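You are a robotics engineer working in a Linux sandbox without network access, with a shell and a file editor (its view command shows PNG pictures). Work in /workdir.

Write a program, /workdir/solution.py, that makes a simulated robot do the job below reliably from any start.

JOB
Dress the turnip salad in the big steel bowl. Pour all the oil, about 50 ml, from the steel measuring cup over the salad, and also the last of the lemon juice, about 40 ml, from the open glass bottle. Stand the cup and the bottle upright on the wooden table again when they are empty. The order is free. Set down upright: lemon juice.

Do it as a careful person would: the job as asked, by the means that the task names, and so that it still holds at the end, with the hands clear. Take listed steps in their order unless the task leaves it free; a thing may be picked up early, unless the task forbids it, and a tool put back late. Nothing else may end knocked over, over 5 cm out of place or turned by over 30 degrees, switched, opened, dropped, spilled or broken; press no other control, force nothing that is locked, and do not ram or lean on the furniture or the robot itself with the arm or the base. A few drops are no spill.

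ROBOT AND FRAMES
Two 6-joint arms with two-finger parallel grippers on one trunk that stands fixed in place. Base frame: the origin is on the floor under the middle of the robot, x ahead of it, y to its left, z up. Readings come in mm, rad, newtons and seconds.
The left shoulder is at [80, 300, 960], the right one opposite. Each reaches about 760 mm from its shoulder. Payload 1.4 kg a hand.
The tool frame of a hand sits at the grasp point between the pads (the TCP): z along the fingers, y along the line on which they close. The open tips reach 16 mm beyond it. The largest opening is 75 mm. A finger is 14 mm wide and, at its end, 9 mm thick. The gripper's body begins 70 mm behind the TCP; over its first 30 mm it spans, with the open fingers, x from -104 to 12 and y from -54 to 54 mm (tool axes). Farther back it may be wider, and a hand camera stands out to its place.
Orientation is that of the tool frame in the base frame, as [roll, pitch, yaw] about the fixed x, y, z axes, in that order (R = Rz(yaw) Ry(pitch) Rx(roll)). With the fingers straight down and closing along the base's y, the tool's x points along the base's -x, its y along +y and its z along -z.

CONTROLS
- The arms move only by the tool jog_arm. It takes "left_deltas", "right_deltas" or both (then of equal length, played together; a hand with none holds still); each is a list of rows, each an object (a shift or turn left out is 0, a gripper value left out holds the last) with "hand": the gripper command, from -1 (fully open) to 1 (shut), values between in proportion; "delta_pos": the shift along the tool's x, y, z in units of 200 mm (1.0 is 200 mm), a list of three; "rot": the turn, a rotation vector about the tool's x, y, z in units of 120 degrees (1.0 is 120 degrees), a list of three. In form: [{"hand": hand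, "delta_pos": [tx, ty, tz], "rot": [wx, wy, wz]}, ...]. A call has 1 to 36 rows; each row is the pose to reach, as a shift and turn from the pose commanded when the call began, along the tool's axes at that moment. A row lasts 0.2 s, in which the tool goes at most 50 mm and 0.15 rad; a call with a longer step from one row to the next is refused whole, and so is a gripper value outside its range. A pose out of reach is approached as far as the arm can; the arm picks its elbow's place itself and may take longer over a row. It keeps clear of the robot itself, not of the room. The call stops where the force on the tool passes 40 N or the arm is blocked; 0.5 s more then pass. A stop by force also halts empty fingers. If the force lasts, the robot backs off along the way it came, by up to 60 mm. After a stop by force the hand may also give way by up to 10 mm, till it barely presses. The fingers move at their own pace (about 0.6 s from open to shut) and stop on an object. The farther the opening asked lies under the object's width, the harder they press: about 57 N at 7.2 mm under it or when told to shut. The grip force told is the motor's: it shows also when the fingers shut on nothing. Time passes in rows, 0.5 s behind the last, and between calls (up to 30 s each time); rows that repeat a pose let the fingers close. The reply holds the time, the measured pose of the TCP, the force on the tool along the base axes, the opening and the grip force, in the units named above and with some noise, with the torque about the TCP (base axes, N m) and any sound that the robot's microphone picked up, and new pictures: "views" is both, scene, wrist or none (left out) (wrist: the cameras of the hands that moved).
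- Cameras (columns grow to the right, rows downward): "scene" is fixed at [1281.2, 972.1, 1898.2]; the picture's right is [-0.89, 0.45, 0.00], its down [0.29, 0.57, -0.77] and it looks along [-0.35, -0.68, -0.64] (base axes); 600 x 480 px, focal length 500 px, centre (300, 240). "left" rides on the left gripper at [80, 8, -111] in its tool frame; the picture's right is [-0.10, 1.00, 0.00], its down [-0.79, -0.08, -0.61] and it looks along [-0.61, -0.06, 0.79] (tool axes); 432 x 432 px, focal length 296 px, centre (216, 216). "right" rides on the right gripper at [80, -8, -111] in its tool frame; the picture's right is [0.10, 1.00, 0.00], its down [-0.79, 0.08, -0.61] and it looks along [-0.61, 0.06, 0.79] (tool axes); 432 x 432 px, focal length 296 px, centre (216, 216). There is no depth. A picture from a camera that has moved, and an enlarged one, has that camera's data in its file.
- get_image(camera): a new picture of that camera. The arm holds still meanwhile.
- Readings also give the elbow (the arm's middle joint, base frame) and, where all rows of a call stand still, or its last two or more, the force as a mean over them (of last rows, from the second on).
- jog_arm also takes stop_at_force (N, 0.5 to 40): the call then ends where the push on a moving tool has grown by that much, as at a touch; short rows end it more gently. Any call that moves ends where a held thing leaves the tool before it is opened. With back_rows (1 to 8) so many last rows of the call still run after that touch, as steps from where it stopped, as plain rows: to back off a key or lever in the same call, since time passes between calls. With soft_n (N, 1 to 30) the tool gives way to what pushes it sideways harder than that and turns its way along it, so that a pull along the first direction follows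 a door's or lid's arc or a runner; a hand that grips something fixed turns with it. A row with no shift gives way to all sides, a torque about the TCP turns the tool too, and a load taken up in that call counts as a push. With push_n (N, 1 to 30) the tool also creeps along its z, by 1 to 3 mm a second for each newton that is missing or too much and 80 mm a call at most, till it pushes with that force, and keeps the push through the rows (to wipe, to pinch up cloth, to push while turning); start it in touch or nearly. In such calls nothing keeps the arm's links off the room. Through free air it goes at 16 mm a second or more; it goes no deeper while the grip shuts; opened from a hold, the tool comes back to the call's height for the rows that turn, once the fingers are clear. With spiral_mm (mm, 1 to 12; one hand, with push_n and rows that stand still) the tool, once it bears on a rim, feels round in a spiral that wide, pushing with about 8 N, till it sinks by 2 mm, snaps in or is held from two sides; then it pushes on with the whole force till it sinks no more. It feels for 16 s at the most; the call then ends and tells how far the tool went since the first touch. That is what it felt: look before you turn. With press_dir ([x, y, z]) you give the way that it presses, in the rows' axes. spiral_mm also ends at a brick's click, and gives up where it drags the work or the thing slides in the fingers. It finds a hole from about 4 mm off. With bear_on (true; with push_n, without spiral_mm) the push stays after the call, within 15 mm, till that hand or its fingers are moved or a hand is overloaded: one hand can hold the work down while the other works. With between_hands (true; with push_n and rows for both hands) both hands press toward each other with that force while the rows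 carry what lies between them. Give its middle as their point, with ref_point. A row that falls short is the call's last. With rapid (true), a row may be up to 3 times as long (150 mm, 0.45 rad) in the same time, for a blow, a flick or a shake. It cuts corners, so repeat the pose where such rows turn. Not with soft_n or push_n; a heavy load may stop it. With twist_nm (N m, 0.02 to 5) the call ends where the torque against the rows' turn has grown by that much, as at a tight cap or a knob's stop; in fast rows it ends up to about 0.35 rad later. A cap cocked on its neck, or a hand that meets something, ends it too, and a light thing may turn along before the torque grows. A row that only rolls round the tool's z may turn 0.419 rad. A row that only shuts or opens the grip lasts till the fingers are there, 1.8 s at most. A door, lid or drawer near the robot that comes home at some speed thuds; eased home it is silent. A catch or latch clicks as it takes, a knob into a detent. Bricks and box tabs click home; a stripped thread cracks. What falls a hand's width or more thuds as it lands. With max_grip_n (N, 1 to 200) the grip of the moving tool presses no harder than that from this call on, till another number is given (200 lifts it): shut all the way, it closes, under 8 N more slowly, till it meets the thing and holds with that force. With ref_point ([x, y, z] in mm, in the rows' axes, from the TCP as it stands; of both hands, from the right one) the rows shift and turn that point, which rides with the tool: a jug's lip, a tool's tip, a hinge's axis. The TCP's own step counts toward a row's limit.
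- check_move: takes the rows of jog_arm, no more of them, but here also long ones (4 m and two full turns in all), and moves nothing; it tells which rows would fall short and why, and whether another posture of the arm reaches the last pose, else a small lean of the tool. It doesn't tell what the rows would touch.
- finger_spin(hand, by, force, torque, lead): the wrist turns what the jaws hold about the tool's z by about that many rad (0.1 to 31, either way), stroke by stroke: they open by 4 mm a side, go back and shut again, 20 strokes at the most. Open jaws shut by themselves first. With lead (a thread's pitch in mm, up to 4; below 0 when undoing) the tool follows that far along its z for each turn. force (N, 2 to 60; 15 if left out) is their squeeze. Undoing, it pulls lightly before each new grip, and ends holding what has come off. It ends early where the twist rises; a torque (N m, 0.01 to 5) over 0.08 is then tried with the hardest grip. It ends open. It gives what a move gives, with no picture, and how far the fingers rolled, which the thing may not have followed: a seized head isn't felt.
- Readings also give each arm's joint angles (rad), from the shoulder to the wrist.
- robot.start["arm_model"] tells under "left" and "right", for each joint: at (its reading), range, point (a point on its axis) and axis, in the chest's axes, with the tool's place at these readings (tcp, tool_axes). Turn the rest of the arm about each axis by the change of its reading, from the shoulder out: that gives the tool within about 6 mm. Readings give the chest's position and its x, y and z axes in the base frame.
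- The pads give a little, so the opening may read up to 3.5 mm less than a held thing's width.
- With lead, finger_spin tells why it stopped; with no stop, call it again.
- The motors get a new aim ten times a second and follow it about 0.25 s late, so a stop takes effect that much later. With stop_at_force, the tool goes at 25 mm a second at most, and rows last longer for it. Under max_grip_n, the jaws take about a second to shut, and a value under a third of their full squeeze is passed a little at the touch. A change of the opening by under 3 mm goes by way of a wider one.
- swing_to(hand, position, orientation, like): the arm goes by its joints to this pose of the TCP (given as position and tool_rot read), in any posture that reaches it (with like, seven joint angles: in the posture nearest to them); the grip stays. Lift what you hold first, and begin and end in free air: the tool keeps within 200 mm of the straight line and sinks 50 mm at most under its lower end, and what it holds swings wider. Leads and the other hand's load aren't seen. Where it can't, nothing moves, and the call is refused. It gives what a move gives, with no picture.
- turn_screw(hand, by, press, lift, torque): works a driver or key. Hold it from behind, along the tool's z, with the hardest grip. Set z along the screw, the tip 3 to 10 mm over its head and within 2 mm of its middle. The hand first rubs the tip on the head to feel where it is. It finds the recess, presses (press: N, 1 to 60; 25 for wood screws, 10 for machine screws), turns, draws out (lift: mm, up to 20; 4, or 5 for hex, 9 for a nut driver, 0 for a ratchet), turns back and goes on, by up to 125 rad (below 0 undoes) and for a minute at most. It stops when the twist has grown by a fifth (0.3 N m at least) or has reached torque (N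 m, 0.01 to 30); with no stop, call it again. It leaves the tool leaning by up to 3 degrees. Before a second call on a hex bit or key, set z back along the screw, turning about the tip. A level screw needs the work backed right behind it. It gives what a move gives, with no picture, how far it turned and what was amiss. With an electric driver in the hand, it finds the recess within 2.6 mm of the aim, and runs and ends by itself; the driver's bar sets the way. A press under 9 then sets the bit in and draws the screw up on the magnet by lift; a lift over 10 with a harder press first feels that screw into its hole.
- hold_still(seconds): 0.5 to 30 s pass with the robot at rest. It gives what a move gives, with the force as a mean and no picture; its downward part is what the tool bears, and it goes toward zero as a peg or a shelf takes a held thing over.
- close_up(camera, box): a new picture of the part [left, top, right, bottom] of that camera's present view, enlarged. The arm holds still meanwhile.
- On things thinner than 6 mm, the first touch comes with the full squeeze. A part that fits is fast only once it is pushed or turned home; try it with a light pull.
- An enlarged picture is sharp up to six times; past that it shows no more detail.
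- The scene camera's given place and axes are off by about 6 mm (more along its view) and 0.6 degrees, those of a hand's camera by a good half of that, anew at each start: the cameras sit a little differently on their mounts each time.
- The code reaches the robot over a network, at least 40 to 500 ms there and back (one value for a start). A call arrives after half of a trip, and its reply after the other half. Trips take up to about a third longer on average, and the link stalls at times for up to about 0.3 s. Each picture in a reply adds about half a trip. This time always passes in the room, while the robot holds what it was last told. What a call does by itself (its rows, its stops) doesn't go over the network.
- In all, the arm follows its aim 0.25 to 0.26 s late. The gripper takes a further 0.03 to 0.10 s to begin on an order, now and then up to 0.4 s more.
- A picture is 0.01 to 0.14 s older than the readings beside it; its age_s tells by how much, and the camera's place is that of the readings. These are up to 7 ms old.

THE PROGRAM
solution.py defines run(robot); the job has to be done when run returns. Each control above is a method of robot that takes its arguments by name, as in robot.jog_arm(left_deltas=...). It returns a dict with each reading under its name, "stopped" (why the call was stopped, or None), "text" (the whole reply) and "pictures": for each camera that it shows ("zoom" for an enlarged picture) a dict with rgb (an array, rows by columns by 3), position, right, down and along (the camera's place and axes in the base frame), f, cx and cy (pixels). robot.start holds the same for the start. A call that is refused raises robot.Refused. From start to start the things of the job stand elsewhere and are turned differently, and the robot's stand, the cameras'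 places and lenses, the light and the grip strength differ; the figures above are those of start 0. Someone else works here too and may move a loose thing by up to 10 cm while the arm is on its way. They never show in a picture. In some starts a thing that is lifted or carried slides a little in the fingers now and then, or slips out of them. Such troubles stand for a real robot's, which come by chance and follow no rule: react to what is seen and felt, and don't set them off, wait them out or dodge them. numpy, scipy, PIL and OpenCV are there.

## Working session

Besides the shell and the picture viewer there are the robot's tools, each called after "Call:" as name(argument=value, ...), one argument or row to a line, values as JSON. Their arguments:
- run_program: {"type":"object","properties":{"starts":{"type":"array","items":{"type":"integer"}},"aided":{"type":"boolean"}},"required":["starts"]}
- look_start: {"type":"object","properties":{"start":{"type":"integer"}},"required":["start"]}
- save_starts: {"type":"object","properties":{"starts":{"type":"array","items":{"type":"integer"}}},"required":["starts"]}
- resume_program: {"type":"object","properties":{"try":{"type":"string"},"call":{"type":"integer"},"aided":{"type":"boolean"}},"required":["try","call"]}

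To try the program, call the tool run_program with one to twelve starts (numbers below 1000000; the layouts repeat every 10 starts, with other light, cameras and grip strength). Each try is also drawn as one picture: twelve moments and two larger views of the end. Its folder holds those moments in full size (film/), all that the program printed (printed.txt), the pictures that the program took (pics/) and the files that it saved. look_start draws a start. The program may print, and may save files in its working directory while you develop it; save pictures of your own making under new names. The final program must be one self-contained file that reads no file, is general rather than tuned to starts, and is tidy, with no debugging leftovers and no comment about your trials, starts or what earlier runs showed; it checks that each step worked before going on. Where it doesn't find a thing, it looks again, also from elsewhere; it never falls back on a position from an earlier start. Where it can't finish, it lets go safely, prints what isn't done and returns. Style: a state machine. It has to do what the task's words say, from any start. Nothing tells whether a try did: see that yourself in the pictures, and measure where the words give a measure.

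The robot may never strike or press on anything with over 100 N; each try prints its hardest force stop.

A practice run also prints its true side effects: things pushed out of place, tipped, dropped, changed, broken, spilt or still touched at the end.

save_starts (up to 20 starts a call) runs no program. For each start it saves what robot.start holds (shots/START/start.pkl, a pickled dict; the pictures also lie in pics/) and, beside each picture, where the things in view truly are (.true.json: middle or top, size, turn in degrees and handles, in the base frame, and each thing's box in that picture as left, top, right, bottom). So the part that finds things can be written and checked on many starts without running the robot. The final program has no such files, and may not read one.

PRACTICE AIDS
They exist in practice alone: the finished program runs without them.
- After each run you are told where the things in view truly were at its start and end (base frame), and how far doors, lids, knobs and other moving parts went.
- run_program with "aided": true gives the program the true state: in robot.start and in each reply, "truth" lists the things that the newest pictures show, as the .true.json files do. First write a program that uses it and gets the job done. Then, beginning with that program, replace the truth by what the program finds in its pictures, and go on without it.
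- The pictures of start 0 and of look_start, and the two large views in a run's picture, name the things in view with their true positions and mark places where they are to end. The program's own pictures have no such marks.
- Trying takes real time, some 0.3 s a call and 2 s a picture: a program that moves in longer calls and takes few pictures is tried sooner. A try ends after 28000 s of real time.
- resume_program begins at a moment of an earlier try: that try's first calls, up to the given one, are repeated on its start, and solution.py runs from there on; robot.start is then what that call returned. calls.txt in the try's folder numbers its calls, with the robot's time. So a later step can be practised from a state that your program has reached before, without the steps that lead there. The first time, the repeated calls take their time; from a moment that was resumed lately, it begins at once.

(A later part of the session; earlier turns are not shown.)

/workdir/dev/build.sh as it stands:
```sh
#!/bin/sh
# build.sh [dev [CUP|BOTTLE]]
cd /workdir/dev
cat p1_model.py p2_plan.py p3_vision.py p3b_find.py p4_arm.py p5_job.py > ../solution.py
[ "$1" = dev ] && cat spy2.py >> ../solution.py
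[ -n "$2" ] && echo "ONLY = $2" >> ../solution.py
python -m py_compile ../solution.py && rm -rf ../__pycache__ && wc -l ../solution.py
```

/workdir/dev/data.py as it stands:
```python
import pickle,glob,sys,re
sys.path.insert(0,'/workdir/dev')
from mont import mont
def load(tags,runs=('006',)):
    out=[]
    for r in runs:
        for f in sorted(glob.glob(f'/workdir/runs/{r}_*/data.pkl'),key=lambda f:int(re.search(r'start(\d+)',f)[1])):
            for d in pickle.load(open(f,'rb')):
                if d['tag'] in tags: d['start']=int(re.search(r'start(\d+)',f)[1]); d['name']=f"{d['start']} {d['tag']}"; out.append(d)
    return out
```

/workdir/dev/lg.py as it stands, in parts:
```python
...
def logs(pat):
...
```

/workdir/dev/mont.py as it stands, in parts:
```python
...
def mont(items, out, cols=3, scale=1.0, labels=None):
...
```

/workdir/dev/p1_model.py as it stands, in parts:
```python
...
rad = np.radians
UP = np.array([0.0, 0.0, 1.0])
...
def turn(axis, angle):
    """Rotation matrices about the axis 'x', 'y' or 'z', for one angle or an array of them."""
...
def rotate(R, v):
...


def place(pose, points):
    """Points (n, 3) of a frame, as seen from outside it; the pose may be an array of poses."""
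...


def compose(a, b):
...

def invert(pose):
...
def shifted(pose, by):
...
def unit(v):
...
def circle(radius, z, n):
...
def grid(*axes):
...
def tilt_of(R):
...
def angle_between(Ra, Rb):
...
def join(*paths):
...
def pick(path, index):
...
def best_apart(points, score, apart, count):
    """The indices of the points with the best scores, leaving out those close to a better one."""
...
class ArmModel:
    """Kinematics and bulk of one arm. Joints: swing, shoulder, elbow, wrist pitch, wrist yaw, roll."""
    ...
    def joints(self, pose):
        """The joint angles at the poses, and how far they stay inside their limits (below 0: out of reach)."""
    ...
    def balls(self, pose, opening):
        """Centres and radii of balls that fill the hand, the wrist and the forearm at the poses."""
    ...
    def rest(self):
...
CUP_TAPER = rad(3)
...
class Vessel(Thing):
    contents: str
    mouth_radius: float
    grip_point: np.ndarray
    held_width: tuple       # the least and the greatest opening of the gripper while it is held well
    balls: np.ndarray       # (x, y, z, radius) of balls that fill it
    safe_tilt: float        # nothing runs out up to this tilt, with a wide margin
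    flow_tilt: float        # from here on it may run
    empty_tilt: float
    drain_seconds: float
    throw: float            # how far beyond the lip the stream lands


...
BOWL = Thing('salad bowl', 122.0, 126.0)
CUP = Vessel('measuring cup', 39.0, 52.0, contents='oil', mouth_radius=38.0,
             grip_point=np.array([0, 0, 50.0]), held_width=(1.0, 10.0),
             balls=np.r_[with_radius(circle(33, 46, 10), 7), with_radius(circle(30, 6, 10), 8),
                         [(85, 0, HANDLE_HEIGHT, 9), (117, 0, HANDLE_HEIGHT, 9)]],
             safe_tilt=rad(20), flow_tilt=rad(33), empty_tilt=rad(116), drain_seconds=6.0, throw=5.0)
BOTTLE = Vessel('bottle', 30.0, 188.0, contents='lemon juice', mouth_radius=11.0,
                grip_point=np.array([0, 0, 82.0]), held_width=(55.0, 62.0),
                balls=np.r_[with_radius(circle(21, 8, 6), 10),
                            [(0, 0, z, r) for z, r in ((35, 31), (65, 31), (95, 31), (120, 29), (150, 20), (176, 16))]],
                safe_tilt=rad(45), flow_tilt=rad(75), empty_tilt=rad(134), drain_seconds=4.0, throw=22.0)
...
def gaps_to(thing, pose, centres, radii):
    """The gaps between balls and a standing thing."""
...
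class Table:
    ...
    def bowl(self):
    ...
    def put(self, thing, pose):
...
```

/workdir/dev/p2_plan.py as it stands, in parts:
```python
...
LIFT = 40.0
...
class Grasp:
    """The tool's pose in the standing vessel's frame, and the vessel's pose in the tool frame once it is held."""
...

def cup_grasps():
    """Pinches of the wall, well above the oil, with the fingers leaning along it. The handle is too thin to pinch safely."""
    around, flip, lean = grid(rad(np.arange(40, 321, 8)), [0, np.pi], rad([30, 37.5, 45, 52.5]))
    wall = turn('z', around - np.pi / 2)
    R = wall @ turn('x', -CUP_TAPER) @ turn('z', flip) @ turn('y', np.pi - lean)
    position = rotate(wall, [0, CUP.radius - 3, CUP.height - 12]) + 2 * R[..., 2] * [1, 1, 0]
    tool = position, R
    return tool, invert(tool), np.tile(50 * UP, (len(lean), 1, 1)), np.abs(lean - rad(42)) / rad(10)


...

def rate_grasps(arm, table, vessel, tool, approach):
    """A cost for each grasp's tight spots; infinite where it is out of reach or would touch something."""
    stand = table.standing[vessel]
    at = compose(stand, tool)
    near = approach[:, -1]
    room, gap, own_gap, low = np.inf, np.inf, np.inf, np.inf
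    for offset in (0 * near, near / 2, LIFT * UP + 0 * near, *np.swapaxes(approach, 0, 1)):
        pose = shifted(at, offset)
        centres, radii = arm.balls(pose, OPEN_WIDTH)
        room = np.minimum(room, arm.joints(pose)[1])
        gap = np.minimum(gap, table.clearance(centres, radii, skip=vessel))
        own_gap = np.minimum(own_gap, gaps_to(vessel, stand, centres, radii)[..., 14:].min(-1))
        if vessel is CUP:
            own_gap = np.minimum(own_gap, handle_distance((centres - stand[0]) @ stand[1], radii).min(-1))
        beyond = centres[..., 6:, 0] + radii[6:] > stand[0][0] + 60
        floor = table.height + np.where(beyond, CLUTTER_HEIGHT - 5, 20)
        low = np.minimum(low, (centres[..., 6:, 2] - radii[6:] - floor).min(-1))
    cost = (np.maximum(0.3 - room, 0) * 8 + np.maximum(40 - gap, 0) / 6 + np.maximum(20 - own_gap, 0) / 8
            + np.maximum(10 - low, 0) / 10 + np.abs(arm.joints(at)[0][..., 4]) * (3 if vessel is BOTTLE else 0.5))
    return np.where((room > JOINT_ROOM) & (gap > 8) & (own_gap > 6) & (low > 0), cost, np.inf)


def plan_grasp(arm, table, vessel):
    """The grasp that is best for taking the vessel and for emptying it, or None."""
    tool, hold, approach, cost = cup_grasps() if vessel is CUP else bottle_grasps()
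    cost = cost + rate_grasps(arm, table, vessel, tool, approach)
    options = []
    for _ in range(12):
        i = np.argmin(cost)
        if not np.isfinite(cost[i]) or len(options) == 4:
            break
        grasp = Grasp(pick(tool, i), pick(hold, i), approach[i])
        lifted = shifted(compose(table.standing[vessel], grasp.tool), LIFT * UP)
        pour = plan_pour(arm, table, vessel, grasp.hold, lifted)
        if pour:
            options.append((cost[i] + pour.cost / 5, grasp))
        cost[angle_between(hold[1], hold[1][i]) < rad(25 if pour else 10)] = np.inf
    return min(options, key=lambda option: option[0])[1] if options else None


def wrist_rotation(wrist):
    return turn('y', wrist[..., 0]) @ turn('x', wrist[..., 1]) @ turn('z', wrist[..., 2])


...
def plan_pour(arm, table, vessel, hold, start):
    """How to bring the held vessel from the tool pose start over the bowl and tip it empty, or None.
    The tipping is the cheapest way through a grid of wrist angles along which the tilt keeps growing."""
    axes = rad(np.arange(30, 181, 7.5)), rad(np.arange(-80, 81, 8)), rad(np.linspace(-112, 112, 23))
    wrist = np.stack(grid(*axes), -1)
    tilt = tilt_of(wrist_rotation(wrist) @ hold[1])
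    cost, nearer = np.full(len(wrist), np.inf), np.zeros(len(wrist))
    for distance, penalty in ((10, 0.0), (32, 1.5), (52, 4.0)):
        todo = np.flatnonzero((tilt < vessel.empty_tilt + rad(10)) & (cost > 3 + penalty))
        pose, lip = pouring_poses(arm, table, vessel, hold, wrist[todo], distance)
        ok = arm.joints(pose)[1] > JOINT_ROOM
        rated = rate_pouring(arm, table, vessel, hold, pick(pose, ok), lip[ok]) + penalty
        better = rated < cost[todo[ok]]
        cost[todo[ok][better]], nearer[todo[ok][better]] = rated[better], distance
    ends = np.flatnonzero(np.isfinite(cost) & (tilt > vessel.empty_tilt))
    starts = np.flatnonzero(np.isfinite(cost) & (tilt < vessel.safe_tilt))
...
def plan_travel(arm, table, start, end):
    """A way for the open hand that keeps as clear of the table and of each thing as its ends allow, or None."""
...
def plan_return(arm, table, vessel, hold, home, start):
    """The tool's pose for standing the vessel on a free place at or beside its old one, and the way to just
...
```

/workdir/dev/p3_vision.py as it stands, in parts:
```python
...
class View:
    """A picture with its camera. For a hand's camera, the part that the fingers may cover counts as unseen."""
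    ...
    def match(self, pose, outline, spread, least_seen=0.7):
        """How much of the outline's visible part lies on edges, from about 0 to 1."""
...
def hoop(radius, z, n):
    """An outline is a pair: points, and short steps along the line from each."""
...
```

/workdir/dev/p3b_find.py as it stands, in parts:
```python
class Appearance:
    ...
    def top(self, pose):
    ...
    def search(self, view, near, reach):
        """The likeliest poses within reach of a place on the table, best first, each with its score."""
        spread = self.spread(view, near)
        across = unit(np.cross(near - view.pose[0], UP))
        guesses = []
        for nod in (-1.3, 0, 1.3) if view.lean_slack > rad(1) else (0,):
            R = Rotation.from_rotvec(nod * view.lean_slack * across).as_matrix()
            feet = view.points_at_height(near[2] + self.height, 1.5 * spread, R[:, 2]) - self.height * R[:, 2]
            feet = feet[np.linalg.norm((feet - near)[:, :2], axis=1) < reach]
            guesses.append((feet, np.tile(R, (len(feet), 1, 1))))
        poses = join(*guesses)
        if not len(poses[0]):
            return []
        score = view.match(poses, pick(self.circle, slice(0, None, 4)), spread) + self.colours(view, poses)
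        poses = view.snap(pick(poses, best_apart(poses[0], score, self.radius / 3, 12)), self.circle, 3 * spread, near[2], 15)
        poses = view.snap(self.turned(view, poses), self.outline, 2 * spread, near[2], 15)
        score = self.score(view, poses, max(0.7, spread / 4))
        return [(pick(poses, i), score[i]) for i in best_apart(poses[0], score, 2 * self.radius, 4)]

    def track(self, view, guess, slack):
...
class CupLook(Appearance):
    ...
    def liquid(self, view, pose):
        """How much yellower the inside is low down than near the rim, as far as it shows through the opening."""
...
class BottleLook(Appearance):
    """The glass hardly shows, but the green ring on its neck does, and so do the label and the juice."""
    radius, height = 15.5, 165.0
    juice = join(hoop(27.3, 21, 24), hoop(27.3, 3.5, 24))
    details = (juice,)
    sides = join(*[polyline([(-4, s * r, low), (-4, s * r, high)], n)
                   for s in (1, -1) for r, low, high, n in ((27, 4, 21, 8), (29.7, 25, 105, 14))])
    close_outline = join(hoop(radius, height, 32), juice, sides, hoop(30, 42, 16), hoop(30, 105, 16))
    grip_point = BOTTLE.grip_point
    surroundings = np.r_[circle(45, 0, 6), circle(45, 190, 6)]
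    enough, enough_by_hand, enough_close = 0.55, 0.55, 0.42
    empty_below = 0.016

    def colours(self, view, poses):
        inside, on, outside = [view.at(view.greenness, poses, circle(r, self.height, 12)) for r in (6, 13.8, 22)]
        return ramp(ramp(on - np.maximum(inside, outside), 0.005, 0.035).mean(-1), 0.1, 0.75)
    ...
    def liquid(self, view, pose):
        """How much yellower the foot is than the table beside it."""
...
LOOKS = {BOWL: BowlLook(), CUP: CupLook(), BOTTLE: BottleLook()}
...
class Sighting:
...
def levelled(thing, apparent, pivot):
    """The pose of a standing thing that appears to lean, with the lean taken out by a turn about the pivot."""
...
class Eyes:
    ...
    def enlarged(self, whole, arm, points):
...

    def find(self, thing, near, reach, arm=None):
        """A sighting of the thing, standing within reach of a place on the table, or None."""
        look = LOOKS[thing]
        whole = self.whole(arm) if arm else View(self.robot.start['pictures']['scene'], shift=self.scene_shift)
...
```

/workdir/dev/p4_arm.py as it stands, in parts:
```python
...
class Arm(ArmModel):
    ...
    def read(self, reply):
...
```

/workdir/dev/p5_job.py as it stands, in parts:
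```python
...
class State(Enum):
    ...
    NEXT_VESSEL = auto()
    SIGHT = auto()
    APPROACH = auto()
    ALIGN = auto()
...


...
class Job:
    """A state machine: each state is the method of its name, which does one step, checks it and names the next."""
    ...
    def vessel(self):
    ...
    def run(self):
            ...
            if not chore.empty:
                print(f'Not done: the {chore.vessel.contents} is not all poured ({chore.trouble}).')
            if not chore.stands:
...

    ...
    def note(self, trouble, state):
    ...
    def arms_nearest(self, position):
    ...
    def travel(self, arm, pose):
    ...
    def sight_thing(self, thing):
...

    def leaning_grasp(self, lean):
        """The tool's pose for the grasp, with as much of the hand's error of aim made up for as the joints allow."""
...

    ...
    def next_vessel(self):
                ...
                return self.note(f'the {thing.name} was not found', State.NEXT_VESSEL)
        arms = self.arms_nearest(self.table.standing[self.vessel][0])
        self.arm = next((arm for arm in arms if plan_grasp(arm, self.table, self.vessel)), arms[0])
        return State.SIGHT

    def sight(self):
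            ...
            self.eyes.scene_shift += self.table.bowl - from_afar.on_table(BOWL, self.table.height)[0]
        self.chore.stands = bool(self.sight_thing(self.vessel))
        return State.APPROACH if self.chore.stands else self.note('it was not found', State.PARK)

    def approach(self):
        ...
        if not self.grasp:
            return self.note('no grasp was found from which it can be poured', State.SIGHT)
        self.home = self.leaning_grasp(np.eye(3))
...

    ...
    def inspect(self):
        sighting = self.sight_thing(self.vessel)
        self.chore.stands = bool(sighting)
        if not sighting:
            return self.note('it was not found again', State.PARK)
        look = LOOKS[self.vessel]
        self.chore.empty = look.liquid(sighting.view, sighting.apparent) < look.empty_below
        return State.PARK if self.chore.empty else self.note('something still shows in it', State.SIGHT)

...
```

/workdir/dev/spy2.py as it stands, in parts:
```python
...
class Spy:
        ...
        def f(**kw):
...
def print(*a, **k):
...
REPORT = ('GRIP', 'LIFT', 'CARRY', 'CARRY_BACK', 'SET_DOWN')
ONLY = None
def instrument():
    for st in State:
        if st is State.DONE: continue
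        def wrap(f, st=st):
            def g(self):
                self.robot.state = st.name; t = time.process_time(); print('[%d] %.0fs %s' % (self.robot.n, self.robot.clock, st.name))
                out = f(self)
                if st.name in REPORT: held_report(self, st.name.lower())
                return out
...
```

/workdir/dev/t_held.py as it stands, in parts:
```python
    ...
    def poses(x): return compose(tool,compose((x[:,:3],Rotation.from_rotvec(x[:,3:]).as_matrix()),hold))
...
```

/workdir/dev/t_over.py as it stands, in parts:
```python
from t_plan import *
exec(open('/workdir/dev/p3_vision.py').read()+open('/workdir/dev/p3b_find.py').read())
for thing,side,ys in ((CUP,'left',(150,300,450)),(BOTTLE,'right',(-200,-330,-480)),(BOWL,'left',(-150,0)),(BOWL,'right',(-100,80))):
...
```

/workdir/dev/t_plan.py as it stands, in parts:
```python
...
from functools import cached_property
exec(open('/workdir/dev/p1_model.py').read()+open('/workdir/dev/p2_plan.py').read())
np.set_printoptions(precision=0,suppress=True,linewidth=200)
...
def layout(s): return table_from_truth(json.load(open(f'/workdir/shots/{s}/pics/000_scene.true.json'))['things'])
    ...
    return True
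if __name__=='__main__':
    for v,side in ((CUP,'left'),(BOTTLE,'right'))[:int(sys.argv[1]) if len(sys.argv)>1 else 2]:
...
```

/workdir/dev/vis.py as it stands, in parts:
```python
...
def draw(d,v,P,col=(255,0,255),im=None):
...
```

```bash
cd /workdir/dev; cp p2_plan.py old/p2_v3.py; python - <<'EOF'
s=open('p2_plan.py').read()
def rep(a,b):
    global s
    assert s.count(a)==1,(a,s.count(a))
    s=s.replace(a,b)
a=s.index('def cup_grasps'); b=s.index('def rate_grasps')
s=s[:a]+'''def cup_grasps(slant):
    """Pinches of the wall, well above the oil, with the fingers slanting along it. The handle is too thin to pinch safely."""
    around, flip = grid(rad(np.arange(40, 321, 8)), [0, np.pi])
    wall = turn('z', around - np.pi / 2)
    R = wall @ turn('x', -CUP_TAPER) @ turn('z', flip) @ turn('y', np.pi - slant)
    position = rotate(wall, [0, CUP.radius - 3, CUP.height - 12]) + 2 * R[..., 2] * [1, 1, 0]
    return (position, R), np.tile(50 * UP, (len(R), 1, 1))


def bottle_grasps(slant):
    """Grasps round the body from all sides, with the fingers sloping down a little."""
    heading = turn('z', rad(np.arange(-180, 180, 6)))
    ahead = heading[..., 0]
    approach = np.stack([up * UP - back * ahead for back, up in ((115, 32), (80, 10), (50, 0))], 1)
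    return (BOTTLE.grip_point + 0 * ahead, heading @ turn('y', np.pi - slant)), approach


'''+s[b:]
a=s.index('def plan_grasp'); b=s.index('def wrist_rotation')
s=s[:a]+'''def plan_grasp(arm, table, vessel):
    """The grasp that is best for taking the vessel and for emptying it, or None."""
    for slant in vessel.slants:
        tool, approach = cup_grasps(slant) if vessel is CUP else bottle_grasps(slant)
        cost, options = rate_grasps(arm, table, vessel, tool, approach), []
        for _ in range(7):
            i = np.argmin(cost)
            if not np.isfinite(cost[i]) or len(options) == 3:
                break
            grasp = Grasp(pick(tool, i), invert(pick(tool, i)), approach[i])
            lifted = shifted(compose(table.standing[vessel], grasp.tool), LIFT * UP)
            pour = plan_pour(arm, table, vessel, grasp.hold, lifted)
            if pour:
                options.append((cost[i] + pour.cost / 5, grasp))
            cost[angle_between(tool[1], tool[1][i]) < rad(20 if pour else 10)] = np.inf
        if options:
            return min(options, key=lambda option: option[0])[1]
    return None


'''+s[b:]
open('p2_plan.py','w').write(s)
s=open('p1_model.py').read()
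rep("""    held_width: tuple       # the least""","""    slants: np.ndarray      # the fingers' angles from the vertical for grasping it, the firmest first
    held_width: tuple       # the least""")
rep("grip_point=np.array([0, 0, 50.0]), held_width","grip_point=np.array([0, 0, 50.0]), slants=rad([34, 40, 46, 52]), held_width")
rep("grip_point=np.array([0, 0, 82.0]), held_width","grip_point=np.array([0, 0, 82.0]), slants=rad([65, 60, 70]), held_width")
open('p1_model.py','w').write(s)
EOF
cat t_rand.py; OMP_NUM_THREADS=1 python t_plan.py | cut -c1-200
```

```text
exec(open('/workdir/dev/t_plan.py').read().split("if __name__")[0])
import io,contextlib
rs=np.random.RandomState(int(sys.argv[1])); N=int(sys.argv[2]); bad={'c':0,'b':0}
for n in range(N):
    while True:
        bw=np.array([rs.uniform(490,630),rs.uniform(-125,0),890]); Rc=turn('z',rad(rs.uniform(-130,80) if n%4 else rs.uniform(-180,180)))
        pc=np.array([rs.uniform(450,645),rs.uniform(180,400),890])-43.5*Rc[:,0]; pb=np.array([rs.uniform(460,590),rs.uniform(-445,-180),890])
        if np.linalg.norm(pb-bw)>180 and np.linalg.norm(pc+126*Rc[:,0]-bw)>165 and np.linalg.norm(pc-bw)>200: break
    t=Table(bw,{CUP:(pc,Rc),BOTTLE:(pb,np.eye(3))})
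    for v,side in ((CUP,'left'),(BOTTLE,'right')):
        f=io.StringIO()
        with contextlib.redirect_stdout(f): ok=report(t,v,ArmModel(side),n)
        if not ok: print(f.getvalue(),end=''); bad[v.name[0] if v is BOTTLE else 'c']+=1
print(bad,N)
0 measur grasp [147.  -7. -17.] az 134.0 lean 34.0 gap 164.0 own 46.0 room 0.36 | pour [135.  -8. -20.] [60. 16. 81.] tilt [ 12. 117.] lip [86. 75. 66. 54. 62.] room 0.07 0.07 37 3.9s
1 measur grasp [146.   1.  -4.] az 38.0 lean 34.0 gap 204.0 own 46.0 room 0.76 | pour [142.   0. -10.] [68. 24. 92.] tilt [  4. 116.] lip [86. 74. 58. 45. 62.] room 0.29 0.29 39 5.7s
2 measur grasp [152.  20.  37.] az -38.0 lean 34.0 gap 148.0 own 46.0 room 0.95 | pour [135.   8.  20.] [ 68. -24. -92.] tilt [ 12. 116.] lip [85. 76. 65. 54. 44.] room 0.07 0.07 36 4.7s
3 measur grasp [147.  11.  22.] az -38.0 lean 34.0 gap 110.0 own 46.0 room 1.04 | pour [135.   0.  10.] [ 68. -24. -92.] tilt [ 11. 116.] lip [86. 74. 57. 44. 68.] room 0.17 0.09 34 4.6s
4 measur grasp [161.  29.  60.] az -38.0 lean 34.0 gap 221.0 own 46.0 room 0.67 | pour [135.   0.  10.] [ 68. -24. -92.] tilt [ 11. 116.] lip [86. 74. 57. 44. 68.] room 0.19 0.12 44 6.7s
5 measur grasp [147.  11.  21.] az -38.0 lean 34.0 gap 134.0 own 46.0 room 0.97 | pour [142.  -8.  -0.] [ 68. -24. -92.] tilt [  5. 116.] lip [86. 74. 58. 45. 62.] room 0.20 0.25 37 7.7s
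6 measur grasp [149.  15.  29.] az -70.0 lean 34.0 gap 153.0 own 46.0 room 0.95 | pour [135.  -0.  10.] [ 68. -24. -92.] tilt [ 11. 116.] lip [86. 73. 56. 43. 69.] room 0.17 0.14 39 3.0s
7 measur grasp [147.  -8. -17.] az 38.0 lean 34.0 gap 46.0 own 46.0 room 0.73 | pour [142. -16. -31.] [68. 24. 92.] tilt [  7. 116.] lip [86. 71. 53. 47.] room 0.22 0.18 25 3.2s
8 measur grasp [151.  19.  36.] az -38.0 lean 34.0 gap 154.0 own 46.0 room 0.97 | pour [142.   0.  10.] [ 68. -24. -92.] tilt [  4. 116.] lip [86. 74. 58. 45. 62.] room 0.23 0.23 36 7.2s
9 measur grasp [146.  -1.   5.] az -62.0 lean 34.0 gap 56.0 own 46.0 room 0.92 | pour [142.  -8. -10.] [ 68. -24. -92.] tilt [  5. 116.] lip [87. 72. 55. 43. 48.] room 0.23 0.13 32 4.0s
0 bottle grasp [115.  -0.  -0.] az 0.0 lean 65.0 gap 140.0 own 9.0 room 1.13 | pour [128.  48.  31.] [158.  80. -81.] tilt [  1. 134.] lip [93. 75. 66.] room 0.45 0.08 38 3.2s
1 bottle grasp [115.   1.   0.] az 0.0 lean 65.0 gap 41.0 own 9.0 room 1.06 | pour [120.  40.  20.] [158.  80. -81.] tilt [  2. 134.] lip [93. 75. 68.] room 0.52 0.14 30 3.3s
2 bottle grasp [115.   3.   1.] az 0.0 lean 65.0 gap 66.0 own 9.0 room 0.88 | pour [120.  24.  10.] [ 135.   72. -112.] tilt [  3. 135.] lip [99. 76. 66.] room 0.50 0.09 25 3.0s
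3 bottle grasp [115.   1.   1.] az 0.0 lean 65.0 gap 155.0 own 9.0 room 0.88 | pour [128.  48.  31.] [158.  80. -81.] tilt [  1. 134.] lip [94. 73. 63.] room 0.70 0.14 38 3.2s
4 bottle grasp [119. -28. -14.] az 0.0 lean 65.0 gap 15.0 own 9.0 room 1.04 | pour [113.   0.   0.] [173.  72. -81.] tilt [  2. 134.] lip [92. 65. 54.] room 0.51 0.07 29 2.4s
5 bottle grasp [143. -58. -48.] az 0.0 lean 65.0 gap 38.0 own 9.0 room 0.52 | pour [120. -40. -20.] [173. -80.  71.] tilt [  2. 137.] lip [93. 73. 59.] room 0.31 0.12 29 2.6s
6 bottle grasp [115.  -2.  -1.] az 0.0 lean 65.0 gap 90.0 own 9.0 room 0.67 | pour [120.  24.  10.] [ 135.   72. -112.] tilt [  3. 135.] lip [99. 73. 61.] room 0.70 0.10 26 3.6s
7 bottle grasp [128. -47. -30.] az 0.0 lean 65.0 gap 45.0 own 9.0 room 0.72 | pour [120. -24. -10.] [135. -72. 112.] tilt [  3. 135.] lip [99. 73. 61.] room 0.49 0.10 23 3.4s
8 bottle grasp [115.  -3.  -1.] az 0.0 lean 65.0 gap 61.0 own 9.0 room 0.93 | pour [120.  24.  10.] [157.  80. -81.] tilt [  3. 134.] lip [94. 75. 69.] room 0.65 0.14 29 3.8s
9 bottle grasp [136. -54. -39.] az 0.0 lean 65.0 gap 44.0 own 9.0 room 0.60 | pour [120. -40. -20.] [158. -80.  81.] tilt [  2. 134.] lip [93. 75. 68.] room 0.24 0.14 27 3.6s
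```

```bash
cd /workdir/dev; python - <<'EOF'
def rep(a,b):
    global s
    assert s.count(a)==1,(a,s.count(a))
    s=s.replace(a,b)
s=open('p3b_find.py').read()
a=s.index('    def find(self')
s=s[:a]+'''    def guesses(self, look, whole, arm, near, reach):
        """Poses worth a closer look. A hand's camera tries an enlarged view of the expected place first."""
        if arm:
            around = circle(look.radius + 65, 0, 8) @ whole.pose[1].T
            views = [self.enlarged(whole, arm, near + look.height * UP + around), whole]
        else:
            views = [self.enlarged(whole, arm, near + circle(reach + look.radius, look.height, 12))]
        return [pose for view in views for pose, score in look.search(view, near, reach)[:3] if score > 0.1]

    def find(self, thing, near, reach, arm=None):
        """A sighting of the thing, standing within reach of a place on the table, or None."""
        look = LOOKS[thing]
        whole = self.whole(arm) if arm else View(self.robot.start['pictures']['scene'], shift=self.scene_shift)
        for guess in self.guesses(look, whole, arm, near, reach):
            view = self.enlarged(whole, arm, place(guess, look.surroundings))
            for pose, score in look.search(view, np.r_[look.top(guess)[:2], near[2]], 90)[:1]:
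                stand = levelled(thing, pose, arm.measured[0] if arm else look.top(pose))
                likely = tilt_of(pose[1]) < rad(12) and np.linalg.norm(stand[0] - near) < reach + 50
                if likely and score > (look.enough_by_hand if arm else look.enough):
                    return Sighting(view, pose, stand, score)
        return None
'''
open('p3b_find.py','w').write(s)
EOF
cat > t_one.py <<'EOF'
from vis import *
from lg import logs
from mont import mont
look=LOOKS[BOTTLE]; ims=[];lab=[]
for name,L in logs(sys.argv[1]):
    for d in L['pics']:
        if d.get('found',('',))[0]=='bottle' and d['side']:
            v=view(d); p=d['found'][1]
            im=draw(d,v,place(p,look.outline[0])); ims.append(im); lab.append('%s %d'%(name[9:],d['n']))
mont(ims[:12],'/workdir/v/a.png',4,0.8,lab)
EOF
python t_one.py '012_start2[1458]'
```

```text
(no output)
```

View /workdir/v/a.png

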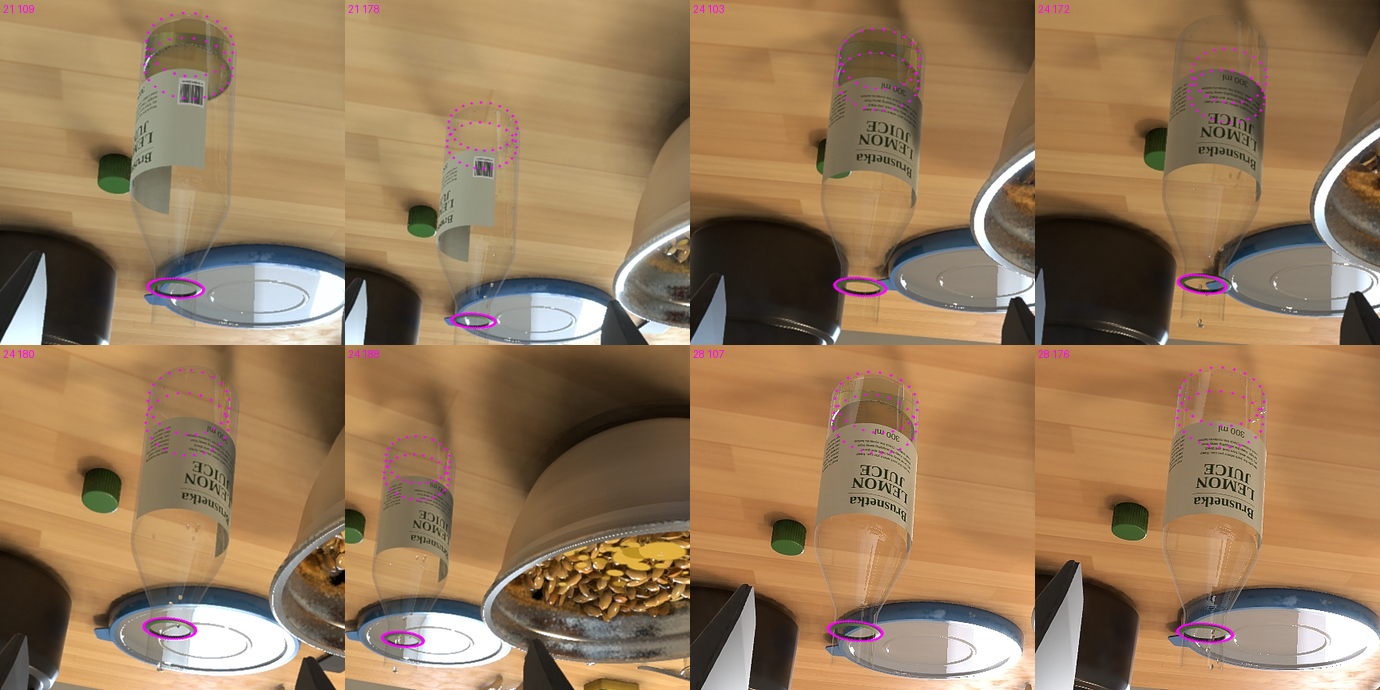

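```bash
cd /workdir/dev; cat > t_fit.py <<'EOF'
from vis import *
from lg import logs
np.set_printoptions(precision=0,suppress=True,linewidth=200)
look=LOOKS[BOTTLE]
D=[]
for name,L in logs('01[2]_*'):
    for d in L['pics']:
        if d.get('found',('',))[0]=='bottle':
            t=np.array(d['truth']['lemon juice bottle']['centre']); t[2]=890
            D.append((name,d,t))
def trial(tag):
    E=[];Lq=[];S=[]
    for name,d,t in D:
        v=view(d); p0=d['found'][1]
        for jit in ((0,0),(15,0),(-15,8)):
            near=np.r_[look.top(p0)[:2]+jit,890+jit[1]]
            p,s=look.search(v,near,90)[0]
            st=levelled(BOTTLE,p,d['tool'][0] if d['side'] else look.top(p))
            if d['side']: E.append(np.linalg.norm(st[0]-t)); Lq.append((d['pours'],look.liquid(v,p)))
            S.append((bool(d['side']),s))
    E=np.array(E);Lq=np.array(Lq);S=np.array(S)
    print(tag,'err mean %.1f'%E.mean(),'worst',np.sort(E)[-5:],'empty max %.3f full min %.3f'%(Lq[Lq[:,0]>0,1].max(),Lq[Lq[:,0]==0,1].min()),'score min hand %.2f scene %.2f'%(S[S[:,0]>0,1].min(),S[S[:,0]==0,1].min()),flush=True)
trial('old')
look.outline=join(look.circle,look.juice,hoop(30,42,24),hoop(30,105,24)); trial('label')
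look.outline=join(look.circle,look.juice,hoop(30,42,32),hoop(30,105,48)); trial('label more')
EOF
OMP_NUM_THREADS=1 python t_fit.py; python lg.py '012_*' "t=='INSPECT' and zoom and v=='m'" 5 0.6
```

```text
old err mean 11.4 worst [17. 17. 42. 42. 42.] empty max 0.019 full min 0.027 score min hand 0.66 scene 0.79
label err mean 10.4 worst [17. 17. 42. 42. 42.] empty max 0.019 full min 0.026 score min hand 0.67 scene 0.79
label more err mean 10.3 worst [16. 16. 42. 42. 42.] empty max 0.019 full min 0.026 score min hand 0.68 scene 0.79
10
```

View /workdir/v/a.png

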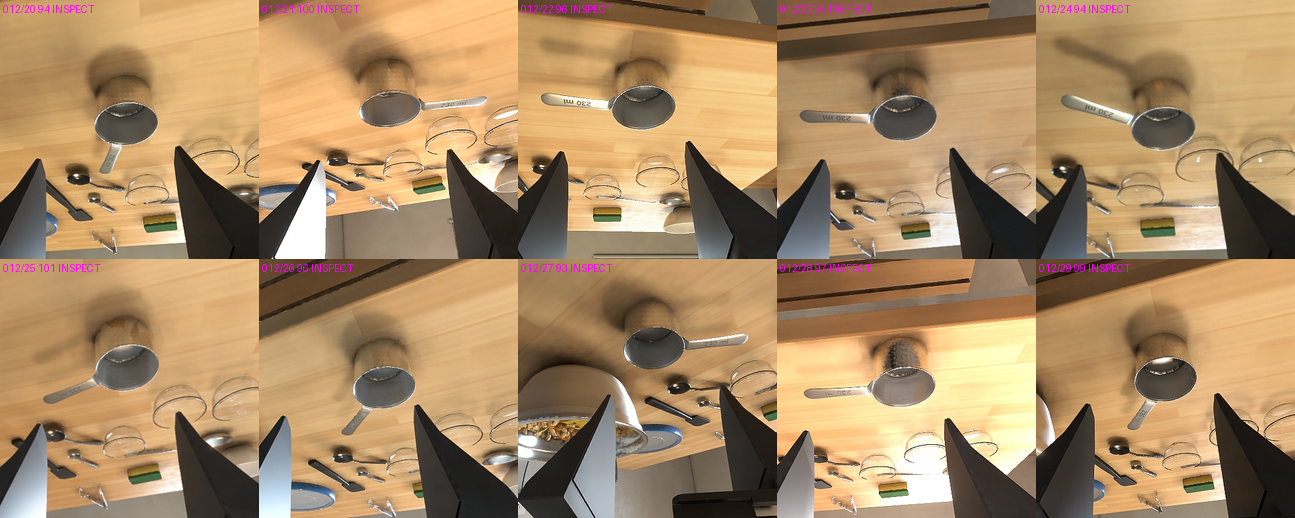

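```bash
cd /workdir/dev; python - <<'EOF'
def rep(a,b):
    global s
    assert s.count(a)==1,(a,s.count(a))
    s=s.replace(a,b)
s=open('p3b_find.py').read()
rep("""        return [(pick(poses, i), score[i]) for i in best_apart(poses[0], score, 2 * self.radius, 4)]
""","""        rank = score * (0.5 + view.match(poses, self.outline, max(0.7, spread / 4)))
        return [(pick(poses, i), score[i]) for i in best_apart(poses[0], rank, 2 * self.radius, 4)]
""")
rep("""    details = (juice,)
""","""    label = join(hoop(30, 42, 24), hoop(30, 105, 24))
    details = (juice, label)
""")
rep("sides, hoop(30, 42, 16), hoop(30, 105, 16))","sides, pick(label, slice(0, None, 1)))")
s=s.replace("pick(label, slice(0, None, 1))","hoop(30, 42, 16), hoop(30, 105, 16)")
open('p3b_find.py','w').write(s)
s=open('t_fit.py').read()
s=s[:s.index("trial('old')")]+"""trial('rank')
name,d,t=[x for x in D if x[0].endswith('24') and x[1]['n']==172][0]
v=view(d); p0=d['found'][1]
for p,s in look.search(v,np.r_[look.top(p0)[:2],890],90): print(p[0],'%.2f %.2f'%(s,v.match((p[0][None],p[1][None]),look.outline,0.7)[0]))
"""
open('t_fit.py','w').write(s)
EOF
OMP_NUM_THREADS=1 python t_fit.py
```

```text
rank err mean 9.2 worst [16. 16. 17. 17. 17.] empty max 0.006 full min 0.026 score min hand 0.67 scene 0.79
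[ 550. -272.  879.] 0.78 0.49
[ 589. -261.  864.] 0.79 0.43
[ 515. -272.  892.] 0.68 0.32
```

```bash
cd /workdir/dev; python - <<'EOF'
def rep(a,b):
    global s
    assert s.count(a)==1,(a,s.count(a))
    s=s.replace(a,b)
s=open('p5_job.py').read()
rep('''    def leaning_grasp(self''','''    def sight_vessel(self):
        """Find the vessel, and note whether it stands and whether the pouring has left it empty."""
        sighting, look = self.sight_thing(self.vessel), LOOKS[self.vessel]
        self.chore.stands = bool(sighting)
        if sighting and self.chore.pours:
            self.chore.empty = look.liquid(sighting.view, sighting.apparent) < look.empty_below
        return sighting

    def leaning_grasp(self''')
rep('''        self.chore.stands = bool(self.sight_thing(self.vessel))
        return State.APPROACH if self.chore.stands else self.note('it was not found', State.PARK)
''','''        if not self.sight_vessel():
            return self.note('it was not found', State.PARK)
        return State.PARK if self.chore.empty else State.APPROACH
''')
rep('''        sighting = self.sight_thing(self.vessel)
        self.chore.stands = bool(sighting)
        if not sighting:
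            return self.note('it was not found again', State.PARK)
        look = LOOKS[self.vessel]
        self.chore.empty = look.liquid(sighting.view, sighting.apparent) < look.empty_below
''','''        if not self.sight_vessel():
            return self.note('it was not found again', State.PARK)
''')
rep("""the {chore.vessel.contents} is not all poured (""","""the {chore.vessel.contents} was not seen to be all poured (""")
open('p5_job.py','w').write(s)
s=open('p2_plan.py').read()
rep("((115, 32), (80, 10), (50, 0))","((155, 65), (115, 32), (80, 10), (50, 0))")
open('p2_plan.py','w').write(s)
EOF
cat > t_rand.py <<'EOF'
from t_plan import *
from multiprocessing import Pool
exec(open('/workdir/dev/p3_vision.py').read()+open('/workdir/dev/p3b_find.py').read())
def job(n):
    rs=np.random.RandomState(n); which=sys.argv[1]
    while True:
        t=layout(n%10); thing={'c':CUP,'b':BOTTLE,'w':BOWL}[which]
        a=rs.uniform(0,2*np.pi); d=rs.uniform(60,100)*np.array([np.cos(a),np.sin(a),0]); p,R=t.standing[thing]; t.put(thing,(p+d,R))
        c,b,w=t.standing[CUP],t.standing[BOTTLE][0],t.bowl
        if t.standing[thing][0][0]-thing.radius*0.7>425 and np.linalg.norm(b-w)>165 and np.linalg.norm(c[0]+126*c[1][:,0]-w)>125 and np.linalg.norm(c[0]-w)>170: break
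    out=[]
    for v,side in ((CUP,'left'),(BOTTLE,'right')):
        if which!='w' and v is not thing: continue
        res='FAIL'
        for sd in (side,{'left':'right','right':'left'}[side]):
            arm=ArmModel(sd); g=plan_grasp(arm,t,v)
            if g is None: continue
            at=compose(t.standing[v],g.tool); res='%s%.0f'%(sd[0] if sd==side else 'OTHER',np.degrees(np.pi-tilt_of(at[1])))
            if plan_travel(arm,t,arm.rest(),shifted(at,g.approach[0])) is None: res+=' notravel'
            ax=rs.normal(size=3)*[1,1,0]; lean=Rotation.from_rotvec(rad(6)*unit(ax)).as_matrix()
            home=(at[0],lean@at[1]); pour=plan_pour(arm,t,v,g.hold,shifted(home,LIFT*UP))
            if pour is None: res+=' nopour-leaned'
            elif plan_return(arm,t,v,g.hold,home,pick(pour.tip,0)) is None: res+=' noreturn'
            break
        out.append(res if len(res)==3 else '<%s %s: %s at %s yaw %.0f bowl %s>'%(n,v.name[:3],res,t.standing[v][0][:2],np.degrees(np.arctan2(*t.standing[v][1][1::-1,0])),t.bowl[:2]))
    return ' '.join(out)
if __name__=='__main__':
    with Pool(2) as P: print(sys.argv[1],' '.join(P.map(job,range(int(sys.argv[2])))))
EOF
export OMP_NUM_THREADS=1; python t_plan.py | grep bottle | cut -c1-110; time (python t_rand.py b 40; python t_rand.py c 40)
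```

```text
0 bottle grasp [115.  -0.  -0.] az 0.0 lean 65.0 gap 140.0 own 9.0 room 1.13 | pour [128.  48.  31.] [158.  80
1 bottle grasp [115.   1.   0.] az 0.0 lean 65.0 gap 41.0 own 9.0 room 1.06 | pour [120.  40.  20.] [158.  80.
2 bottle grasp [115.   3.   1.] az 0.0 lean 65.0 gap 66.0 own 9.0 room 0.88 | pour [120.  24.  10.] [ 135.   7
3 bottle grasp [115.   1.   1.] az 0.0 lean 65.0 gap 155.0 own 9.0 room 0.88 | pour [128.  48.  31.] [158.  80
4 bottle grasp [119. -28. -14.] az 0.0 lean 65.0 gap 15.0 own 9.0 room 1.04 | pour [113.   0.   0.] [173.  72.
5 bottle grasp [119. -30. -16.] az 0.0 lean 65.0 gap 27.0 own 9.0 room 1.01 | pour [113.   0.  -0.] [165. -72.
6 bottle grasp [115.  -2.  -1.] az 0.0 lean 65.0 gap 90.0 own 9.0 room 0.67 | pour [120.  24.  10.] [ 135.   7
7 bottle grasp [128. -47. -30.] az 0.0 lean 65.0 gap 45.0 own 9.0 room 0.72 | pour [120. -24. -10.] [135. -72.
8 bottle grasp [115.  -3.  -1.] az 0.0 lean 65.0 gap 61.0 own 9.0 room 0.93 | pour [120.  24.  10.] [157.  80.
9 bottle grasp [136. -54. -39.] az 0.0 lean 65.0 gap 44.0 own 9.0 room 0.60 | pour [120. -40. -20.] [158. -80.
b r65 r65 r65 r65 r65 r65 r65 r65 r65 r65 r65 r65 r65 r65 r65 r65 r65 r65 r65 r65 r65 r65 r65 r65 r65 r65 r65 r65 r65 r65 r65 r65 r65 r65 r65 r65 r65 r65 r65 r65
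c l34 l34 l34 l34 l40 l34 l34 l34 l34 l34 l34 l34 l34 l34 l34 l34 l34 l34 l34 l34 l34 l34 l34 l34 l40 l34 l34 l34 l34 l34 l34 l34 l34 l34 l46 l34 l34 l34 l34 l34
real	3m15.308s
user	5m45.989s
sys	0m26.890s
```

```bash
cd /workdir/dev; cat > t_l4.py <<'EOF'
from t_plan import *
arm=ArmModel('right')
for s in (4,5):
  t=layout(s); print(t.standing[BOTTLE][0],t.bowl)
  for slant in (65,60):
    tool,app=bottle_grasps(rad(slant)); cost=rate_grasps(arm,t,BOTTLE,tool,app); at=compose(t.standing[BOTTLE],tool)
    for i in range(29,43):
        rooms=[arm.joints(shifted(pick(at,i),o))[1] for o in (*app[i],0*UP)]
        c,r=arm.balls(pick(at,i),75); g=gaps_to(BOWL,t.standing[BOWL],c,r)
        p=plan_pour(arm,t,BOTTLE,invert(pick(tool,i)),shifted(pick(at,i),LIFT*UP)) if np.isfinite(cost[i]) and slant==65 else None
        if slant==65: print(slant,-180+6*i,'cost %.1f'%cost[i],'rooms',np.round(rooms,2).tolist(),'gap %.0f ball %d'%(g.min(),g.argmin()),'pour',p and round(p.cost,1))
EOF
OMP_NUM_THREADS=1 python t_l4.py; time OMP_NUM_THREADS=1 python t_rand.py w 30
```

```text
[ 554. -295.  890.] [ 514. -113.  890.]
65 -6 cost inf rooms [0.69, 0.67, 0.71, 0.79, 0.99] gap -14 ball 8 pour None
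65 0 cost inf rooms [0.68, 0.66, 0.7, 0.78, 0.98] gap -9 ball 8 pour None
65 6 cost inf rooms [0.69, 0.67, 0.71, 0.79, 0.99] gap -4 ball 8 pour None
65 12 cost inf rooms [0.72, 0.7, 0.73, 0.81, 1.0] gap 2 ball 8 pour None
65 18 cost 7.7 rooms [0.78, 0.75, 0.78, 0.85, 1.03] gap 9 ball 8 pour 13.4
65 24 cost 7.1 rooms [0.77, 0.82, 0.84, 0.9, 1.04] gap 15 ball 4 pour 13.3
65 30 cost 7.4 rooms [0.64, 0.73, 0.8, 0.85, 0.93] gap 18 ball 2 pour 13.5
65 36 cost 7.6 rooms [0.54, 0.61, 0.68, 0.73, 0.82] gap 20 ball 0 pour 13.4
65 42 cost 7.6 rooms [0.46, 0.52, 0.58, 0.63, 0.71] gap 22 ball 0 pour 13.4
65 48 cost 7.6 rooms [0.42, 0.46, 0.5, 0.55, 0.62] gap 24 ball 0 pour 13.4
65 54 cost 8.7 rooms [0.14, 0.42, 0.44, 0.48, 0.54] gap 26 ball 0 pour 13.4
65 60 cost inf rooms [-0.22, 0.18, 0.41, 0.43, 0.48] gap 29 ball 0 pour None
65 66 cost inf rooms [-0.67, -0.2, 0.12, 0.34, 0.42] gap 32 ball 0 pour None
65 72 cost inf rooms [-0.78, -0.61, -0.31, -0.03, 0.23] gap 36 ball 0 pour None
[ 547. -256.  890.] [500. -65. 890.]
65 -6 cost inf rooms [0.71, 0.68, 0.72, 0.79, 0.98] gap -5 ball 8 pour None
65 0 cost inf rooms [0.68, 0.65, 0.69, 0.77, 0.97] gap -0 ball 8 pour None
65 6 cost inf rooms [0.67, 0.65, 0.68, 0.76, 0.96] gap 5 ball 8 pour None
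65 12 cost 6.7 rooms [0.68, 0.66, 0.7, 0.77, 0.97] gap 11 ball 8 pour 13.7
65 18 cost 6.0 rooms [0.72, 0.69, 0.73, 0.8, 0.99] gap 17 ball 8 pour 13.8
65 24 cost 5.5 rooms [0.79, 0.75, 0.77, 0.84, 1.01] gap 23 ball 10 pour 13.8
65 30 cost 5.4 rooms [0.73, 0.82, 0.84, 0.89, 1.01] gap 27 ball 10 pour 13.7
65 36 cost 5.6 rooms [0.61, 0.69, 0.76, 0.82, 0.9] gap 30 ball 0 pour 13.9
65 42 cost 5.8 rooms [0.51, 0.59, 0.65, 0.71, 0.79] gap 32 ball 0 pour 13.7
65 48 cost 5.8 rooms [0.45, 0.5, 0.56, 0.61, 0.69] gap 33 ball 0 pour 13.7
65 54 cost 5.6 rooms [0.37, 0.44, 0.48, 0.53, 0.6] gap 36 ball 0 pour 13.7
65 60 cost inf rooms [0.05, 0.41, 0.43, 0.46, 0.52] gap 38 ball 0 pour None
65 66 cost inf rooms [-0.32, 0.09, 0.39, 0.42, 0.46] gap 42 ball 0 pour None
65 72 cost inf rooms [-0.71, -0.3, 0.04, 0.26, 0.4] gap 45 ball 0 pour None
w l34 r65 l34 r65 l34 r65 l52 r65 l46 r65 l34 r65 l46 r65 l34 <7 bot: OTHER70 at [ 498. -192.] yaw 0 bowl [649.  20.]> l46 r65 l34 r65 l46 r65 l34 r65 l40 <12 bot: FAIL at [ 525. -233.] yaw 0 bowl [669.  52.]> l40 r65 l34 r65 l34 r65 l34 r65 l40 r70 l34 r65 l34 r70 <20 mea: FAIL at [605. 247.] yaw -31 bowl [ 654. -133.]> r65 l34 r65 l34 <22 bot: FAIL at [ 525. -233.] yaw 0 bowl [638.  55.]> l40 r65 l46 r65 l34 r65 l34 r65 l40 r65 l34 r65 l34 r70
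real	2m47.012s
user	5m1.030s
sys	0m20.189s
```

```bash
cd /workdir/dev; python - <<'EOF'
def rep(a,b):
    global s
    assert s.count(a)==1,(a,s.count(a))
    s=s.replace(a,b)
s=open('p2_plan.py').read()
rep("((10, 0.0), (32, 1.5), (52, 4.0))","((10, 0.0), (32, 1.5), (52, 4.0), (72, 12.0))")
rep("np.maximum(40 - gap, 0) / 6","np.maximum(40 - gap, 0) / 4")
open('p2_plan.py','w').write(s)
s=open('p5_job.py').read()
rep("    SIGHT = auto()\n","    CHOOSE_ARM = auto()\n    SIGHT = auto()\n")
rep('''        arms = self.arms_nearest(self.table.standing[self.vessel][0])
        self.arm = next((arm for arm in arms if plan_grasp(arm, self.table, self.vessel)), arms[0])
        return State.SIGHT
''','''        self.arm = None
        return State.CHOOSE_ARM

    def choose_arm(self):
        arms = self.arms_nearest(self.table.standing[self.vessel][0])
        able = next((arm for arm in arms if plan_grasp(arm, self.table, self.vessel)), arms[0])
        if self.arm and self.arm is not able and not self.travel(self.arm, self.arm.rest()):
            return self.note('the hand did not get out of the way', State.SIGHT)
        self.arm = able
        return State.SIGHT
''')
rep("from which it can be poured', State.SIGHT)","from which it can be poured', State.CHOOSE_ARM)")
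open('p5_job.py','w').write(s)
s=open('spy2.py').read()
rep("ONLY = None\n","ONLY = None\nFAKE = None\n")
rep("""                out = f(self)
""","""                if FAKE and st.name == 'APPROACH' and not self.chore.setbacks and 'vessel' in FAKE: fake(self, self.vessel)
                out = f(self)
""")
rep("def instrument():","""def fake(job, thing):
    rs = np.random.RandomState(int(job.robot.start['pictures']['scene']['rgb'].sum() + job.robot.n) % 2 ** 31); p, R = job.table.standing[thing]
    for _ in range(100):
        a = rs.uniform(0, 2 * np.pi); d = rs.uniform(25, 100) * np.array([np.cos(a), np.sin(a), 0])
        if all(np.linalg.norm(p - d - o[0]) > t.radius + thing.radius + 35 for t, o in job.table.standing.items() if t is not thing) and 450 < (p - d)[0] < 630: break
    job.table.put(thing, (p - d, R)); print('FAKE move of', thing.name, d)
def instrument():
    moved0 = Job.bowl_has_moved
    def moved(self):
        out = moved0(self)
        if FAKE and 'bowl' in FAKE and SPY.state == 'CARRY' and not hasattr(self.chore, 'faked'): self.chore.faked = True; fake(self, BOWL)
        return out
    Job.bowl_has_moved = moved""")
open('spy2.py','w').write(s)
s=open('t_rand.py').read()
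rep("range(int(sys.argv[2]))","eval(sys.argv[2])")
open('t_rand.py','w').write(s)
EOF
OMP_NUM_THREADS=1 python t_rand.py w '[7,12,20,22]'; ./build.sh dev
```

```text
w l34 r70 l40 <12 bot: FAIL at [ 525. -233.] yaw 0 bowl [669.  52.]> <20 mea: FAIL at [605. 247.] yaw -31 bowl [ 654. -133.]> r65 l34 r70
1520 ../solution.py
```

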